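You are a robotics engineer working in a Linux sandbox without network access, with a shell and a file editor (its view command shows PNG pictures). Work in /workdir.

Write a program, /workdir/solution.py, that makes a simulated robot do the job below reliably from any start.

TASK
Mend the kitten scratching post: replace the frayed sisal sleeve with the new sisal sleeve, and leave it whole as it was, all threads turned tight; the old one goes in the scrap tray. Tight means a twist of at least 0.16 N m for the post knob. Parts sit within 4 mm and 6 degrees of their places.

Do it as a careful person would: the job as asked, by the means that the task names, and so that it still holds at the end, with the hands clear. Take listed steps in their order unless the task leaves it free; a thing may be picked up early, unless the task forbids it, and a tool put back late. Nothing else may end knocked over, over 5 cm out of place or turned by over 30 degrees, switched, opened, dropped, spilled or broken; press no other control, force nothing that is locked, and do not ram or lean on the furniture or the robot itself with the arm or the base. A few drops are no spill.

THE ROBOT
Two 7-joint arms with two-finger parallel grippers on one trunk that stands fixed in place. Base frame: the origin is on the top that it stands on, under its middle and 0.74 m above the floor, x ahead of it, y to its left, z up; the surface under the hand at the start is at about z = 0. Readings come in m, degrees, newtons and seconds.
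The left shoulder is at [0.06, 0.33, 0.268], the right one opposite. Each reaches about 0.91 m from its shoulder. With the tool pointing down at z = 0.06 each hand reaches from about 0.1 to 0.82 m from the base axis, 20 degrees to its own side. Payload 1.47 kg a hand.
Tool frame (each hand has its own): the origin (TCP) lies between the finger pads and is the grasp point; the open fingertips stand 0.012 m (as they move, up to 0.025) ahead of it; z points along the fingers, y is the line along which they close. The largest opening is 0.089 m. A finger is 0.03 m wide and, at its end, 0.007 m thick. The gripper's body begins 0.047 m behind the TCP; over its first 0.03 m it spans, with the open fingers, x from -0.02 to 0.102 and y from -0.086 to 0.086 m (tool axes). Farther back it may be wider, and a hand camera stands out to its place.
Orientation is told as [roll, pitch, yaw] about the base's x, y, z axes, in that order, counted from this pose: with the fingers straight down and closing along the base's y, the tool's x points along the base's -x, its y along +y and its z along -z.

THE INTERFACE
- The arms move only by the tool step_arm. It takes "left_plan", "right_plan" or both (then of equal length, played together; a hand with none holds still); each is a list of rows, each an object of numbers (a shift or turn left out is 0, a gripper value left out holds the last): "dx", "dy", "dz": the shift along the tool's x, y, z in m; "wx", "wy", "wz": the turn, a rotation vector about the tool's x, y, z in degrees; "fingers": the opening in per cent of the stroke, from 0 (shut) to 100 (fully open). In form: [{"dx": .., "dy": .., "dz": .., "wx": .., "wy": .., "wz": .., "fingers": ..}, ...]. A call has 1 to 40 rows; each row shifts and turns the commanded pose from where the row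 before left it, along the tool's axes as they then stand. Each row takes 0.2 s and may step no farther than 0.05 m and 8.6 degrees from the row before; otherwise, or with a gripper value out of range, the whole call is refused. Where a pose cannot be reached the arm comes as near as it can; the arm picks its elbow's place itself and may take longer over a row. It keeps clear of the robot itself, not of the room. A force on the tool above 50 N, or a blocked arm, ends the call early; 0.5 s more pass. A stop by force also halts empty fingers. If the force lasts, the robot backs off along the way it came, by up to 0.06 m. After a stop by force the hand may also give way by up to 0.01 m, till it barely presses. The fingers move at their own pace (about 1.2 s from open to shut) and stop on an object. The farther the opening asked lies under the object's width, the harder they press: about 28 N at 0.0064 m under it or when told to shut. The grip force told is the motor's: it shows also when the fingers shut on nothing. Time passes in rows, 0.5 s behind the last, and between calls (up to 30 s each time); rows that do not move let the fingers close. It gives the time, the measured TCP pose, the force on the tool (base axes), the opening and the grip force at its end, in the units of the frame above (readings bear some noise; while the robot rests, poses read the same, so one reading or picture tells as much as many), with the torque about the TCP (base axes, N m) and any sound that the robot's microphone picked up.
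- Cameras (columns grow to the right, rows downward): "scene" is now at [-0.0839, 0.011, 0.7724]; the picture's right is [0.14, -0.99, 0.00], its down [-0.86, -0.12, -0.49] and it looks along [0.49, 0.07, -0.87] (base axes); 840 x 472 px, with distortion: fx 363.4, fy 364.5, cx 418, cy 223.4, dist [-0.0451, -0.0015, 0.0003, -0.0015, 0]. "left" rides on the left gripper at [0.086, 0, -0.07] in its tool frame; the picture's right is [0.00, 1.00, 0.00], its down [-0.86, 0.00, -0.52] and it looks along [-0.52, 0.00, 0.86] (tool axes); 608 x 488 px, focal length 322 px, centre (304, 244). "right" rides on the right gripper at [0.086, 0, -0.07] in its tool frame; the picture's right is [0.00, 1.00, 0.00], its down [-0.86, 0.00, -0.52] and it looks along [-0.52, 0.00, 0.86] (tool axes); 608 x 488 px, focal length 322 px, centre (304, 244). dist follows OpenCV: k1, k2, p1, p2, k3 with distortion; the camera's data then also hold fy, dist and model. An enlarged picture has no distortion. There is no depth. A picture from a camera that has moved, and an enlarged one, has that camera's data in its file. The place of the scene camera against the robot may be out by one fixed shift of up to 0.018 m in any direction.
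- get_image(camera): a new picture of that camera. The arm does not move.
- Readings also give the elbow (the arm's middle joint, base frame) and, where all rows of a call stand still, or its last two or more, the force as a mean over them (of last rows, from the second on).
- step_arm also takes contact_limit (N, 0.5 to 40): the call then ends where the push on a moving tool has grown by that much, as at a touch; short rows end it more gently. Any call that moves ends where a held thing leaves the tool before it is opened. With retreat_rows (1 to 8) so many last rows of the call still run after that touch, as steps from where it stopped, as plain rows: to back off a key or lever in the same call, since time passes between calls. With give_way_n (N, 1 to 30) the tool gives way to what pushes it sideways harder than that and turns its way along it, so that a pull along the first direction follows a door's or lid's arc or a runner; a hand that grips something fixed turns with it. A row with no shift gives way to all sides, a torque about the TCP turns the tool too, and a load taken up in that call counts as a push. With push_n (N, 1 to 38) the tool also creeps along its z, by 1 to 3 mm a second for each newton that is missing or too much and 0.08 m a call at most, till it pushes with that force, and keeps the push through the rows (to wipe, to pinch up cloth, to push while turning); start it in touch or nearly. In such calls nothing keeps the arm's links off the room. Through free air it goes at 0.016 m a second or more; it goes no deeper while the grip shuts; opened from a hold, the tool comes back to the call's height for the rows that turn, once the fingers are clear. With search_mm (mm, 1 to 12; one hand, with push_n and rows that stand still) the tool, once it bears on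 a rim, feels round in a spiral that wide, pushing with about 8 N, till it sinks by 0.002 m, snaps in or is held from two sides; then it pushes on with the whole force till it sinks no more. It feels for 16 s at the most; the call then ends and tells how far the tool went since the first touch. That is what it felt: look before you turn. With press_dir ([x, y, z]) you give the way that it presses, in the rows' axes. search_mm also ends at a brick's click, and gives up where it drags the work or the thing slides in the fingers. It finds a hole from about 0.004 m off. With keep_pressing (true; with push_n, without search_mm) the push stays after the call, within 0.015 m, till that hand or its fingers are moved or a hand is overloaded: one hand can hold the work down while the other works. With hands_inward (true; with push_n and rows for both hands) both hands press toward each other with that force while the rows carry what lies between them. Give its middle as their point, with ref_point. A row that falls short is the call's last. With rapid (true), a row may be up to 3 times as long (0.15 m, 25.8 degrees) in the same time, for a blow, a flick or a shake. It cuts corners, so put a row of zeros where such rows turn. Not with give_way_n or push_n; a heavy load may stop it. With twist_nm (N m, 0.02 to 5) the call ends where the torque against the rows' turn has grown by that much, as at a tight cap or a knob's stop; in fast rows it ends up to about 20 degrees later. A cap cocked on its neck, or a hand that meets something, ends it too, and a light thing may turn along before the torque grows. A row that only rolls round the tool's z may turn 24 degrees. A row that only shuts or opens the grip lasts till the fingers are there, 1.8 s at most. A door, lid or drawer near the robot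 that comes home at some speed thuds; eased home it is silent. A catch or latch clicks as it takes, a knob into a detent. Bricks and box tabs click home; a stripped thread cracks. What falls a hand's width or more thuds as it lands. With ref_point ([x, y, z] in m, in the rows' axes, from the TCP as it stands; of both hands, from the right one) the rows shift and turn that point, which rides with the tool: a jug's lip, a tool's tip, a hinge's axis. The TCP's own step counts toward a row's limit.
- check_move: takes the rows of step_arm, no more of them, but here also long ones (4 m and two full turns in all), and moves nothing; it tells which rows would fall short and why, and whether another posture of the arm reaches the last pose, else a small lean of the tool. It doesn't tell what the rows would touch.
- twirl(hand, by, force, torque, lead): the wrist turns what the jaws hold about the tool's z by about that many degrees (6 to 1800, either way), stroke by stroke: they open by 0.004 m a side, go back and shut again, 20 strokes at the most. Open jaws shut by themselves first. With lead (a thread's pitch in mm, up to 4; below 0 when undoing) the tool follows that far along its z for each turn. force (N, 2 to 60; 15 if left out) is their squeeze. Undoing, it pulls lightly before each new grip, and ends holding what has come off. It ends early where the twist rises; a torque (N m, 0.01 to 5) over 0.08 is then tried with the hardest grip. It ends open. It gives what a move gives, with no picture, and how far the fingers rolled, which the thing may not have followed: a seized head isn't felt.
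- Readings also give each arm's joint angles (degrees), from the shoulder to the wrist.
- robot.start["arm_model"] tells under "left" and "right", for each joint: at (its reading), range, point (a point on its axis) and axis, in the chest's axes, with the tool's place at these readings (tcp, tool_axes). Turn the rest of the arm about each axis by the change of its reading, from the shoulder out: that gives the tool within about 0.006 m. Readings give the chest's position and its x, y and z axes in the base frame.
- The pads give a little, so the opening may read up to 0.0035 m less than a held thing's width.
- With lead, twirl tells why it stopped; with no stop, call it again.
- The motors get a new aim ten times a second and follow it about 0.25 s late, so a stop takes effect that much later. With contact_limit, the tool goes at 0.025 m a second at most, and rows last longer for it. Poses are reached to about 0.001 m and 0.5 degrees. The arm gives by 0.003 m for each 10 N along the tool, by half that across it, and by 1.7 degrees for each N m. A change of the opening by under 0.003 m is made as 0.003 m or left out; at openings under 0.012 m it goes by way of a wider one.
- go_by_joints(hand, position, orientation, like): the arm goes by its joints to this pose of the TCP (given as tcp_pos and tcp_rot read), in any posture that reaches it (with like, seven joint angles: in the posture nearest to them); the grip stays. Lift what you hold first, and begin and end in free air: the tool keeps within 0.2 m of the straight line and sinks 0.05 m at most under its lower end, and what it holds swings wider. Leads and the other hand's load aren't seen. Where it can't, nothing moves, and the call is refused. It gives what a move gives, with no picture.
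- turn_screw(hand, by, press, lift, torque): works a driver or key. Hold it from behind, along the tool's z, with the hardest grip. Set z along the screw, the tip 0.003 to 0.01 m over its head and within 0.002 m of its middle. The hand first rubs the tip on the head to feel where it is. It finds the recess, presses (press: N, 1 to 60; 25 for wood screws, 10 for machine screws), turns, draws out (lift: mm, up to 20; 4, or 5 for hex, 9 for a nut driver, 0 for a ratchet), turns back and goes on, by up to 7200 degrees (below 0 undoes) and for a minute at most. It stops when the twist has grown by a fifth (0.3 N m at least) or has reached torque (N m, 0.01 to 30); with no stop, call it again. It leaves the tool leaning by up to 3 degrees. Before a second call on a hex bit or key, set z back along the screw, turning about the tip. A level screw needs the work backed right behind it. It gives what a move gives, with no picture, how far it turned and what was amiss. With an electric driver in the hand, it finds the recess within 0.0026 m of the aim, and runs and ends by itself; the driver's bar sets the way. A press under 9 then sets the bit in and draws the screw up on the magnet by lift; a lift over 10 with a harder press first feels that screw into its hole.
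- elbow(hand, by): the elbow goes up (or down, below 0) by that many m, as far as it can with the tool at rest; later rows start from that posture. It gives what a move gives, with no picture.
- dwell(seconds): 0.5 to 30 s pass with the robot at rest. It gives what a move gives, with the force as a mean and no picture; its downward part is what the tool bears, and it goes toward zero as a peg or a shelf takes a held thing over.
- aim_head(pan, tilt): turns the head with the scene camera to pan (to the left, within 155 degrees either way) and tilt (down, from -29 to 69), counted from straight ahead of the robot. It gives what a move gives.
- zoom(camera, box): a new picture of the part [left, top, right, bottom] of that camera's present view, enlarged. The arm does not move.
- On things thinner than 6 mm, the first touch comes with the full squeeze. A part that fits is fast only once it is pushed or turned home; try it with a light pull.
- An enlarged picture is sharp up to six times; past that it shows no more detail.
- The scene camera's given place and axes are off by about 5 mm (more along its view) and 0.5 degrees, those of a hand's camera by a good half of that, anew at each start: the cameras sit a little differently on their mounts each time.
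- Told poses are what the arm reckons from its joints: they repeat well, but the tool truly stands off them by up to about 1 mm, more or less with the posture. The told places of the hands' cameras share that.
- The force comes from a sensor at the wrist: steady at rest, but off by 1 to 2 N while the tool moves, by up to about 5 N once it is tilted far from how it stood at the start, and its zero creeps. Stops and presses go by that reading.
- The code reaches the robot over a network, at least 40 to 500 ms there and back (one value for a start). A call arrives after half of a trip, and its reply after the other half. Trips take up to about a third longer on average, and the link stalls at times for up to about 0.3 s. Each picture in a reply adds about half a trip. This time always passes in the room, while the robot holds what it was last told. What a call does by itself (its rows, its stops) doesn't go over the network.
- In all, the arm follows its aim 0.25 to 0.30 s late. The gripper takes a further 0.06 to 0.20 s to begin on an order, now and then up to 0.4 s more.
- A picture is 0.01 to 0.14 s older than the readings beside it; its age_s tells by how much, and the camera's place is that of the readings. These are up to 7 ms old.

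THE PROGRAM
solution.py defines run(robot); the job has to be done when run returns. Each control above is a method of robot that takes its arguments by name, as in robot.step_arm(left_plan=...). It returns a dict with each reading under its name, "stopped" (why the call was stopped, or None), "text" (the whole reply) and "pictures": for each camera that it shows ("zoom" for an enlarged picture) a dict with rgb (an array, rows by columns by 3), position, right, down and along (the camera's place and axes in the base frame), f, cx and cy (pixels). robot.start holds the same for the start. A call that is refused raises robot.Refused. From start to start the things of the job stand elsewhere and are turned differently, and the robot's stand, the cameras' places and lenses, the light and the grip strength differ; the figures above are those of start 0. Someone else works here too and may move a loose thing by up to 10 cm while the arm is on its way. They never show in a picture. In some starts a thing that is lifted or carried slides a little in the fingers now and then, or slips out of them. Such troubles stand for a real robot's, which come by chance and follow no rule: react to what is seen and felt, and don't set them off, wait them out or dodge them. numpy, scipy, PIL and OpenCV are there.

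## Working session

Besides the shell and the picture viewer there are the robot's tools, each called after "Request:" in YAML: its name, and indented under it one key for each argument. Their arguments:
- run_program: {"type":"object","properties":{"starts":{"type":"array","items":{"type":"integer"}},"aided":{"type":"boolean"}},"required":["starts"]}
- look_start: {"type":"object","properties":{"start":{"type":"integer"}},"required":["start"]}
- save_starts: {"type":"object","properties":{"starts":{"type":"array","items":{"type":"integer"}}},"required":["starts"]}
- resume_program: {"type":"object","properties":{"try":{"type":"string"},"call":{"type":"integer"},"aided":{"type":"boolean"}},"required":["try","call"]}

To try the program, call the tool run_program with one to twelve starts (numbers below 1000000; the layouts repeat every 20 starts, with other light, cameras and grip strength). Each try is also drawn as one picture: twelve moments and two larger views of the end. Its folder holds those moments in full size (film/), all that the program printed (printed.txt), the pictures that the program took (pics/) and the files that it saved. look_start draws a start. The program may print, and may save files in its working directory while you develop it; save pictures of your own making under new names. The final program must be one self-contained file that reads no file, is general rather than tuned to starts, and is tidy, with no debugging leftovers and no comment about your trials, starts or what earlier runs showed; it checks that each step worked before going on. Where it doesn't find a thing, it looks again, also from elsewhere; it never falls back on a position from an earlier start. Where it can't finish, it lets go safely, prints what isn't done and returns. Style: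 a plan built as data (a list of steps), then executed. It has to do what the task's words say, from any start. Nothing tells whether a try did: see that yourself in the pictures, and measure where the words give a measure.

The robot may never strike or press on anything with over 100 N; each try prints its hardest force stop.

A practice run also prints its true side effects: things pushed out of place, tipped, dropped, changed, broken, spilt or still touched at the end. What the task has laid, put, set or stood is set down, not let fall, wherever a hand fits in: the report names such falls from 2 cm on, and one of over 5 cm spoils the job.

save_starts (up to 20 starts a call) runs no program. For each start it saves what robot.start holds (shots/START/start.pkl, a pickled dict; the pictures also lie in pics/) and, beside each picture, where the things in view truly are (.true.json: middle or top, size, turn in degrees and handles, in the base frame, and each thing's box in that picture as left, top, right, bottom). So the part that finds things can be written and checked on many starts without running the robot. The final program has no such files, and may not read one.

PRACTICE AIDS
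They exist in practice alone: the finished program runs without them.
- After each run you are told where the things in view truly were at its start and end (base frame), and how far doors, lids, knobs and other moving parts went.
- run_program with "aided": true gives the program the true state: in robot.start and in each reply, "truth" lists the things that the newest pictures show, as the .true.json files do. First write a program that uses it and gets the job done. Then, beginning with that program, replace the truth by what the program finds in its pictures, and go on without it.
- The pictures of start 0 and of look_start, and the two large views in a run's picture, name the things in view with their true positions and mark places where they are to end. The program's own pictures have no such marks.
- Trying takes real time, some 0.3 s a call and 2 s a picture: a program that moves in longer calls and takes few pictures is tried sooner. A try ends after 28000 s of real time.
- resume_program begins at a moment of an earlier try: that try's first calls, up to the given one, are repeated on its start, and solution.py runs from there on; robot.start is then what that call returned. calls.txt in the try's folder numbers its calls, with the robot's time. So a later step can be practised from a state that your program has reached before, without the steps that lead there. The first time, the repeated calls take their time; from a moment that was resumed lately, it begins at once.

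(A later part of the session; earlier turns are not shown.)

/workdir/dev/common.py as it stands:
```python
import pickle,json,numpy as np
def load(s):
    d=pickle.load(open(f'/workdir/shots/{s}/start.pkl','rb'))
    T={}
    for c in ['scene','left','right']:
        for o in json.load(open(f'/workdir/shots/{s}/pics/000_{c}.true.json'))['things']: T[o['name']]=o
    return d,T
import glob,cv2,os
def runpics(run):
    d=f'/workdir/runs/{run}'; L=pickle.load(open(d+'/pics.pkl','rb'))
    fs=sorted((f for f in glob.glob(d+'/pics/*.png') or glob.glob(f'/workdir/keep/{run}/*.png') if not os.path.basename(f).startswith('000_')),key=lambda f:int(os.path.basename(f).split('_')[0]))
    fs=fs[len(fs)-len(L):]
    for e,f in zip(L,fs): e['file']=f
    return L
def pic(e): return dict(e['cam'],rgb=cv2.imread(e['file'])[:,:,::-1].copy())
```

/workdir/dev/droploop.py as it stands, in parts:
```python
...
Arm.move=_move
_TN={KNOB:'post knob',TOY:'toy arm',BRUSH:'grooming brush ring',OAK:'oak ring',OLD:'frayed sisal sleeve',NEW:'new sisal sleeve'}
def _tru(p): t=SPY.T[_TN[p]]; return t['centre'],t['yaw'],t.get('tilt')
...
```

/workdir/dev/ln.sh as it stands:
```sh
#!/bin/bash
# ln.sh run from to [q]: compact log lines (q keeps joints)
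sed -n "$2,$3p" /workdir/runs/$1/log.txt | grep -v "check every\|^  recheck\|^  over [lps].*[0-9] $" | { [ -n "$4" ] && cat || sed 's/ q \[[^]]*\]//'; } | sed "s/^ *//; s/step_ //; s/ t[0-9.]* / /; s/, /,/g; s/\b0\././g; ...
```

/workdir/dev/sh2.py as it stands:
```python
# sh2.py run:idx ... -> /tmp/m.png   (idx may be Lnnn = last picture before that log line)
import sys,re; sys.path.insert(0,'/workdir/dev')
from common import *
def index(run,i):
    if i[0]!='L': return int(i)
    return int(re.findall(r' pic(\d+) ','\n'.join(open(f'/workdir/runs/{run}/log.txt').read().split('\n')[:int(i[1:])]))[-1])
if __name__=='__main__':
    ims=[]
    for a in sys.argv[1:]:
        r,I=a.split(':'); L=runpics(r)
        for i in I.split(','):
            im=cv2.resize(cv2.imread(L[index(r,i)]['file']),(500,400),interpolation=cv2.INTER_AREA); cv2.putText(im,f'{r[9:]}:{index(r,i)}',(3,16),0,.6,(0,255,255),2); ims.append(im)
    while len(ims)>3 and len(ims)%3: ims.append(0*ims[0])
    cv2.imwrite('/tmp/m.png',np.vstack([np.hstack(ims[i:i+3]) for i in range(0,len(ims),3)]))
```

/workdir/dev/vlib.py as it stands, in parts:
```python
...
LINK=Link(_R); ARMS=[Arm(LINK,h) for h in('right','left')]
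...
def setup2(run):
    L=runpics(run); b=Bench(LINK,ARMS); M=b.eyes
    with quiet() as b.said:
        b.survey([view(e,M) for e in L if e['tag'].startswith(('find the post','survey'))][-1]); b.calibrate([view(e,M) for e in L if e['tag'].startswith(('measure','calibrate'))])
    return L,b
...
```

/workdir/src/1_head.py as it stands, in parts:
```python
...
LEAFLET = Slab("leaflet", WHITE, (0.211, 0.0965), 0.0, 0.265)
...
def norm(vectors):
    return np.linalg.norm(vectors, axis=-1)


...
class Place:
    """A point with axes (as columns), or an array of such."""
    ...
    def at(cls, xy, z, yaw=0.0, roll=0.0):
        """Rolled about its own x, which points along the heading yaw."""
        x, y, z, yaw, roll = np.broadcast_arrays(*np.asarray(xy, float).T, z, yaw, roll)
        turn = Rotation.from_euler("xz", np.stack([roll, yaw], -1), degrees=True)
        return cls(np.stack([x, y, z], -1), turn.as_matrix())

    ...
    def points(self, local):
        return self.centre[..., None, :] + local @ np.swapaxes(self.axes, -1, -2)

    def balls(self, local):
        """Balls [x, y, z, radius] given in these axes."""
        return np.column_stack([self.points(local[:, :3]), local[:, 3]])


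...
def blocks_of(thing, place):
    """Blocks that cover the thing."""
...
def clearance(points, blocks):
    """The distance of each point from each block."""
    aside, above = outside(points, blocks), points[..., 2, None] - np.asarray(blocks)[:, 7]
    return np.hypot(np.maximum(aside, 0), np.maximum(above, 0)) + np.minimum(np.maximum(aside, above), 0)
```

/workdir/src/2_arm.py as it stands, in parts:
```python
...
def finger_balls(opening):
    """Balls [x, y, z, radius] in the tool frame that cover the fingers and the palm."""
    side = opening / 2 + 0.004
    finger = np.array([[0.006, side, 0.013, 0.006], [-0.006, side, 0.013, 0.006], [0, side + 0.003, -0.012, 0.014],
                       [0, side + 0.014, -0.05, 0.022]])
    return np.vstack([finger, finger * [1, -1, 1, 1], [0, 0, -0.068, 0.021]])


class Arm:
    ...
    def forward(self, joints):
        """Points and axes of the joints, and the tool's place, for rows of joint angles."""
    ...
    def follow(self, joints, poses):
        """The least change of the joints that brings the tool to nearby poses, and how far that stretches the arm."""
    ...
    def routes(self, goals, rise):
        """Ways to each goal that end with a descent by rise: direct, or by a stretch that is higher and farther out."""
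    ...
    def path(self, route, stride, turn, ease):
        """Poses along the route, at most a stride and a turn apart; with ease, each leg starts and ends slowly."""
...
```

```bash
cd /workdir && bash dev/ln.sh 038_start129 61 237 q | grep "^#[0-9]* [rl] \|^==" | sed 's/ w .[0-9]* [0-9.]*//; s/ F \[[^]]*\]//' | awk '/^==/ || / r /' | cut -c1-110 | head -60; bash dev/ln.sh 038_start129 394 460 | grep -v pic | sed 's/ w .[0-9]* [0-9.]*//; s/grooming //' | cut -c1-90 | sed -n 12,50p
```

```text
== unscrew post knob and lay it aside 103.1
#46 r [.4705,.0104,.315] [.1,.2,-180.0] q [-85,-23,111,89,21,83,25] 
#49 r [.4695,.0101,.3153] [.0,.3,180.0] q [-84,-22,111,89,21,83,25] 
#50 r [.4696,.0103,.2721] [.0,-.2,-180.0] q [-84,-23,113,95,22,77,24] 
#55 r [.4702,.0094,.3081] [-.3,.2,1.6] q [-89,-20,118,90,18,82,-154] 
#58 r [.4725,-.1328,.0888] [.0,.2,-119.9] q [-85,-29,108,128,38,49,-62] 
#59 r [.4724,-.1329,.0384] [.0,.1,-119.8] q [-93,-34,118,128,46,44,-67] 
#60 r [.4731,-.1319,.0302] [.0,.2,-119.9] q [-94,-36,120,128,48,43,-68] TOUCH
#61 r [.4732,-.132,.0302] [.0,.2,-119.9] q [-94,-36,120,128,48,43,-68] 
#62 r [.4722,-.1328,.1046] [.0,.2,-119.9] q [-82,-28,105,128,36,51,-61] 
== lay toy arm aside 324.5
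#65 r [.3038,-.6201,.4823] [.1,.1,130.2] q [-90,-14,31,87,8,106,-7] 
== lay brush ring aside 373.2
== lay oak ring aside 415.0
== lay frayed sleeve in scrap tray 458.6
== take what has fallen on foot off it 509.4
== put new sleeve on 509.4
#144 r [.6355,-.0176,.2332] [.1,-49.9,71.9] q [-112,-34,118,103,89,64,77] 
T brush ring [.466,.154,.076] 10.0 1
#246 l [.4654,.1523,.0368] [-.1,1.3,-90.2] F [-.1,-.4,-.2] 
T brush ring [.466,.154,.025] 10.0 1
#247 l [.4657,.1525,.027] [-.1,1.3,-90.3] F [-.6,-.7,.6] TOUCH
T brush ring [.466,.154,.015] 9.0 1
#248 l [.4658,.1526,.0269] [-.1,1.3,-90.3] F [-.2,-.6,.1] 
T brush ring [.466,.154,.015] 10.0 0
#249 l [.4659,.1529,.102] [.0,1.2,-90.2] F [.0,-.5,.3] 
confirm brush ring .37 [.4662 .1543 .015 ] 0 -92.4
#252 l [.4659,.1544,.1021] [.0,-.1,-92.2] F [-.3,-.5,-.3] 
confirm brush ring .33 [.4658 .1544 .015 ] 0 -89.3
#254 l [.466,.1544,.1021] [.0,-.1,-89.2] F [.1,-.7,.2] 
#255 l [.466,.1552,.0265] [.0,-.1,-89.2] F [.0,-.6,.3] 
#257 l [.466,.1551,.027] [.0,-.1,-89.2] F [.1,-.3,.6] 
T brush ring [.467,.154,.015] 10.0 0
#259 l [.4658,.1541,.0952] [.0,-.1,-89.2] F [.1,-.5,-.2] 
T brush ring [.466,.153,.083] 10.0 0
#262 l [.4699,.0091,.3127] [-.1,-.2,108.2] F [.0,-.5,-.4] 
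T brush ring [.47,.01,.301] -153.0 0
#266 l [.4698,.0091,.3129] [-.1,-.2,108.3] F [.0,-.4,-.3] 
#267 l [.4695,.0091,.2721] [.1,.3,108.2] F [.2,-.2,-.1] 
T brush ring [.47,.01,.26] -153.0 1
#268 l [.4694,.0091,.2723] [.1,.3,108.2] F [.1,-.4,-.4] 
#269 l [.4695,.009,.2579] [.1,.2,108.2] F [.1,-.2,-.1] 
T brush ring [.47,.01,.246] -153.0 1
#270 l [.4695,.0092,.2304] [.0,-.2,108.2] F [.0,-.3,.1] 
T brush ring [.47,.01,.219] -153.0 0
#271 l [.4703,.0087,.2249] [.0,-.1,108.2] F [-.2,-.1,.5] TOUCH
T oak ring [.471,.01,.19] -111.0 0
```

```bash
cd /workdir && bash dev/ln.sh 038_start129 232 246 q | cut -c1-130; bash dev/ln.sh 038_start129 360 366 q | cut -c1-130; cat > /tmp/k.py <<'EOF'
exec(open('/workdir/dev/vlib.py').read())
L,b=setup2('038_start129')
print([(i,e['truth']['scratching post leaflet']['centre'][1]) for i,e in enumerate(L) if 'scratching post leaflet' in e['truth']][8:34])
print(b.places[LEAFLET].centre,b.places[LEAFLET].yaw)
B=np.array(blocks_of(LEAFLET,b.places[LEAFLET])); a=ARMS[0]
for q in ([-94,-36,120,128,48,43,-68],[-112,-34,118,103,89,64,77]):
    c,r=a.balls(np.radians([q]),finger_balls(.08)); print((1000*(clearance(c[0],B).min(1)-r)).round()[9:]); print(c[0,-7:].round(2).tolist())
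EOF
python3 /tmp/k.py
```

```text
== put new sleeve on 509.4
#142 l [.3048,.6217,.4796] [-.1,-.1,-129.9] F [.3,-.5,.1] w .0657 .1 q [1,-16,-39,87,-10,106,10] 
#144 r [.6355,-.0176,.2332] [.1,-49.9,71.9] F [-.7,-.7,-.4] w .08 .1 q [-112,-34,118,103,89,64,77] 
T scratching post leaflet [.39,-.334,.133] -178.0 0
#145 pic46 r confirm new sleeve
confirm new sleeve .29 [ .6341 -.0179 .085 ] 0 -3.6
#146 r [.6347,-.0178,.233] [.2,-49.8,68.0] F [-.7,-.5,-.3] w .08 .1 q [-109,-33,117,105,90,60,79] 
#147 r [.6347,-.0176,.134] [.2,-49.9,68.1] F [-.5,-.8,-.2] w .08 .0 q [-115,-42,125,107,102,60,68] 
#148 pic47 r put new sleeve on
#149 r [.6346,-.0177,.1339] [.1,-49.9,68.1] F [-.7,-.5,.4] w .0536 28.1 q [-115,-42,125,107,102,60,68] 
T new sisal sleeve [.635,-.017,.085] -119.0 0
#215 pic69 r in_hand oak ring
#217 r [.47,.0099,.3157] [-.1,.2,-71.8] F [.0,-.1,-.1] w .0561 26.5 q [18,12,24,89,-5,80,-65] 
T oak ring [.47,.01,.295] -111.0 0
T scratching post leaflet [.389,-.335,.133] -178.0 0
#218 pic70 r in_hand oak ring
[(8, -0.331), (9, -0.331), (10, -0.331), (11, -0.331), (12, -0.331), (13, -0.331), (14, -0.331), (15, -0.331), (16, -0.331), (17, -0.331), (18, -0.331), (19, -0.331), (20, -0.331), (21, -0.331), (22, -0.331), (23, -0.331), (24, -0.331), (25, -0.331), (26, -0.331), (27, -0.331), (28, -0.331), (29, -0.331), (30, -0.331), (31, -0.331), (32, -0.331), (33, -0.331)]
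[ 0.39  -0.332  0.265] -178.86115639873648
[ 93. 132. 116. 132. 149. 166. 181. 179. 153. 206. 225. 277. 256. 285. 191.]
[[0.4, -0.12, 0.28], [0.35, -0.09, 0.33], [0.29, -0.1, 0.39], [0.21, -0.09, 0.47], [0.13, -0.15, 0.5], [0.09, -0.09, 0.45], [0.07, -0.21, 0.43]]
[237. 218. 205. 187. 174. 157. 151. 175. 174. 220. 232. 275. 232. 255. 172.]
[[0.51, -0.17, 0.4], [0.46, -0.15, 0.45], [0.37, -0.15, 0.47], [0.27, -0.14, 0.52], [0.18, -0.19, 0.51], [0.16, -0.12, 0.46], [0.1, -0.22, 0.44]]
```

```bash
cd /workdir && grep -n "^ *#14[1-4] \|^ *#2[01][0-9] step" runs/038_start129/log.txt | sed 's/ F \[[^]]*\]//' | cut -c1-150; cat > /tmp/k.py <<'EOF'
exec(open('/workdir/dev/vlib.py').read())
L=runpics('038_start129')
print([(i,e['truth']['scratching post leaflet']['centre'][1]) for i,e in enumerate(L) if 'scratching post leaflet' in e['truth']][34:72])
B=np.array(blocks_of(LEAFLET,Place.at((.39,-.332),.265,-178.9))); a=ARMS[0]
LINK.now=dict(L[43]['now']); a.aim=a.tool; print(a.pose)
for r in a.routes([[.6355,-.0176,.133,72,50]],.1):
    q=a.joints; st=a.pose; G=[]
    for e in r:
        for s in np.linspace(0,1,25):
            q,_=a.follow(q,(st+s*(e-st))[None]); c,rad=a.balls(q,finger_balls(.08)); G.append(clearance(c[0],B).min(1)-rad)
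        st=e
    print(len(a.path(r[1:-1],.044,8,True)),(1000*np.min(G,0)).round().astype(int).tolist())
EOF
python3 /tmp/k.py
```

```text
233:   #141 check every row is in reach
234:   #142 step_ l t521.0 [0.3048, 0.6217, 0.4796] [-0.1, -0.1, -129.9] w 0.0657 0.1 q [1, -16, -39, 87, -10, 106, 10] 
235:   #143 check every row is in reach
236:   #144 step_ r t528.0 [0.6355, -0.0176, 0.2332] [0.1, -49.9, 71.9] w 0.08 0.1 q [-112, -34, 118, 103, 89, 64, 77] 
338:   #200 step_ r t641.6 [0.3261, 0.1516, 0.028] [0.3, 4.7, -90.1] w 0.0685 0.1 q [10, 47, 56, 110, -52, 46, 4] 
340:   #201 step_ r t644.1 [0.3264, 0.1518, 0.1037] [-0.2, 4.7, -90.2] w 0.0685 0.1 q [5, 40, 64, 110, -43, 54, -2] 
344:   #204 step_ r t651.7 [0.3073, -0.6212, 0.4814] [0.4, -0.1, 130.1] w 0.0685 0.0 q [-116, 53, 132, 81, -49, 129, 45] 
348:   #207 step_ r t664.8 [0.3273, 0.1537, 0.1036] [-0.1, -0.1, -86.7] w 0.0825 0.1 q [38, 26, 26, 106, -14, 51, -23] 
351:   #209 step_ r t666.2 [0.3271, 0.1541, 0.1041] [-0.1, -0.1, -85.7] w 0.0825 0.2 q [38, 26, 26, 106, -14, 51, -24] 
352:   #210 step_ r t670.2 [0.3275, 0.1538, 0.0286] [-0.1, -0.1, -85.7] w 0.0825 0.1 q [40, 34, 23, 108, -19, 42, -21] 
355:   #212 step_ r t672.3 [0.3277, 0.1539, 0.0291] [-0.1, -0.1, -85.7] w 0.0561 27.2 q [40, 34, 23, 108, -19, 42, -21] 
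358:   #214 step_ r t675.2 [0.3273, 0.1539, 0.1076] [-0.1, 0.0, -85.7] w 0.0561 26.4 q [38, 26, 26, 106, -14, 51, -24] 
363:   #217 step_ r t681.1 [0.47, 0.0099, 0.3157] [-0.1, 0.2, -71.8] w 0.0561 26.5 q [18, 12, 24, 89, -5, 80, -65] 
[(34, -0.331), (35, -0.331), (36, -0.331), (37, -0.331), (38, -0.331), (39, -0.331), (40, -0.331), (41, -0.331), (42, -0.331), (43, -0.331), (44, -0.331), (45, -0.331), (46, -0.334), (47, -0.334), (48, -0.334), (49, -0.334), (50, -0.334), (51, -0.334), (52, -0.334), (53, -0.334), (54, -0.334), (55, -0.334), (56, -0.334), (57, -0.334), (58, -0.334), (59, -0.334), (60, -0.334), (61, -0.334), (62, -0.334), (63, -0.334), (64, -0.334), (65, -0.334), (66, -0.334), (67, -0.334), (68, -0.334), (69, -0.334), (70, -0.335), (71, -0.335)]
[  0.304  -0.62    0.482 129.9    -0.1  ]
24 [114, 124, 123, 130, 121, 132, 129, 134, 139, 136, 135, 133, 143, 129, 110, 48, 96, 104, 108, 73, 113, 104, 161, 75]
21 [83, 91, 96, 112, 89, 98, 102, 118, 126, 128, 130, 132, 143, 129, 110, 47, 96, 139, 185, 204, 254, 221, 241, 163]
25 [128, 134, 142, 163, 131, 139, 147, 167, 178, 183, 182, 168, 144, 129, 110, 106, 138, 139, 185, 204, 254, 221, 241, 164]
26 [169, 175, 186, 210, 171, 176, 188, 206, 203, 199, 182, 168, 144, 129, 110, 110, 138, 99, 103, 66, 107, 99, 157, 72]
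25 [125, 135, 135, 145, 131, 142, 141, 148, 154, 152, 151, 151, 144, 129, 110, 65, 113, 104, 108, 73, 112, 104, 161, 75]
26 [184, 189, 200, 223, 185, 191, 202, 206, 203, 199, 182, 168, 144, 129, 110, 110, 138, 104, 108, 74, 113, 105, 161, 76]
```

```bash
cd /workdir && grep -c "T scratching" runs/0{19,22,30,32,35,38}_*/log.txt | grep -v ":0" | paste -s; for r in 030_start9 022_start109; do grep -B1 "T scratching" runs/$r/log.txt | sed 's/ F \[[^]]*\]//' | cut -c1-140 | head -6; done; ls runs/038_start129/film; python3 dev/sh2.py 038_start129:44,46,50
```

```text
runs/030_start1/log.txt:1	runs/030_start2/log.txt:1	runs/030_start5/log.txt:5	runs/038_start129/log.txt:2
00_0s.png
01_32s.png
02_87s.png
03_115s.png
04_301s.png
05_358s.png
06_466s.png
07_537s.png
08_621s.png
09_745s.png
10_958s.png
11_1095s.png
```

View /tmp/m.png

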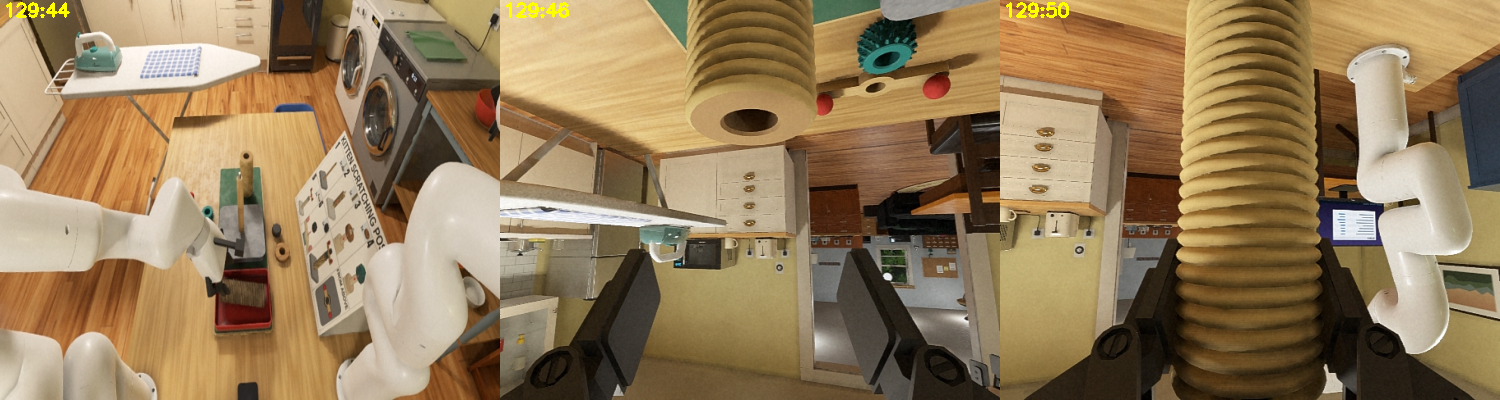

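```bash
cd /workdir && bash dev/ln.sh 038_start129 298 326 | grep -v pic | cut -c1-110; cat > /tmp/k.py <<'EOF'
exec(open('/workdir/dev/vlib.py').read())
for a in ARMS:
    for j1 in (0,-94,-112):
        P,X,_=a.forward(np.radians([[j1,-34,118,103,89,64,77]])); print(a.side,j1,X[0,1].round(2), end=' ')
        d=Place.at((.39,-.331),.265,-179).points(np.array([[.211,.056,0]]))[0]-P[0,1]; print('along %.3f radial %.3f'%(d@X[0,1],norm(np.cross(d,X[0,1]))))
EOF
python3 /tmp/k.py
```

```text
#180 r [.4689,.01,.3151] [-.1,-.1,-71.7] F [-.1,-.3,.0] w .0555 23.0 
T oak ring [.469,.011,.295] -107.0 0
#184 r [.4689,.0099,.3153] [-.1,-.1,-71.9] F [-.1,-.2,.2] w .0555 22.8 
#185 r [.47,.0097,.2743] [-.1,-.1,-71.9] F [.3,-.3,.2] w .0555 23.4 
T oak ring [.47,.011,.254] -107.0 0
#186 r [.4699,.0098,.2745] [-.1,-.1,-71.9] F [.1,-.3,.3] w .0555 23.4 
#187 r [.4701,.0103,.2645] [-.1,-.1,-71.9] F [-.3,.2,.0] w .0552 23.1 TOUCH
T oak ring [.47,.011,.244] -107.0 4
#188 r [.4702,.0106,.2645] [.0,-.2,-71.9] F [-1.6,-2.2,7.6] w .0552 23.5 
#189 r [.4705,.0095,.253] [.0,-.2,-71.9] F [-.7,-1.0,.5] w .0552 23.1 TOUCH
T oak ring [.47,.01,.233] -108.0 6
#190 r [.4709,.0094,.2516] [.0,-.1,-71.9] F [.0,-.2,-2.2] w .0552 23.0 TOUCH
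T oak ring [.471,.01,.232] -108.0 5
#191 r [.4709,.0094,.2513] [.0,-.1,-71.9] F [-.6,-1.5,-.6] w .0552 23.3 TOUCH
T oak ring [.471,.01,.231] -108.0 5
put oak ring back: oak ring sticks on rod
== let go safely 617.2
#192 r [.4706,.0099,.3213] [.0,-.2,-71.9] F [-.3,.0,.1] w .0552 23.2 
T oak ring [.471,.01,.301] -108.0 5
right 0 [-0.  1.  0.] along -0.061 radial 0.120
right -94 [ 1.   -0.07  0.  ] along 0.124 radial 0.052
right -112 [ 0.93 -0.37  0.  ] along 0.134 radial 0.012
left 0 [0. 1. 0.] along -0.721 radial 0.120
left -94 [-1.   -0.07  0.  ] along -0.069 radial 0.727
left -112 [-0.93 -0.37  0.  ] along 0.159 radial 0.713
```

```bash
cd /workdir && ls && ls runs | tail -5 && wc -l src/*.py solution.py
```

```text
__pycache__
dev
keep
pics
runs
shots
solution.py
src
start0
037_start129
038_start116
038_start125
038_start129
038_start135
   253 src/1_head.py
   258 src/2_arm.py
   418 src/3_vision.py
   407 src/4_bench.py
   692 src/5_job.py
  2012 solution.py
  4040 total
```

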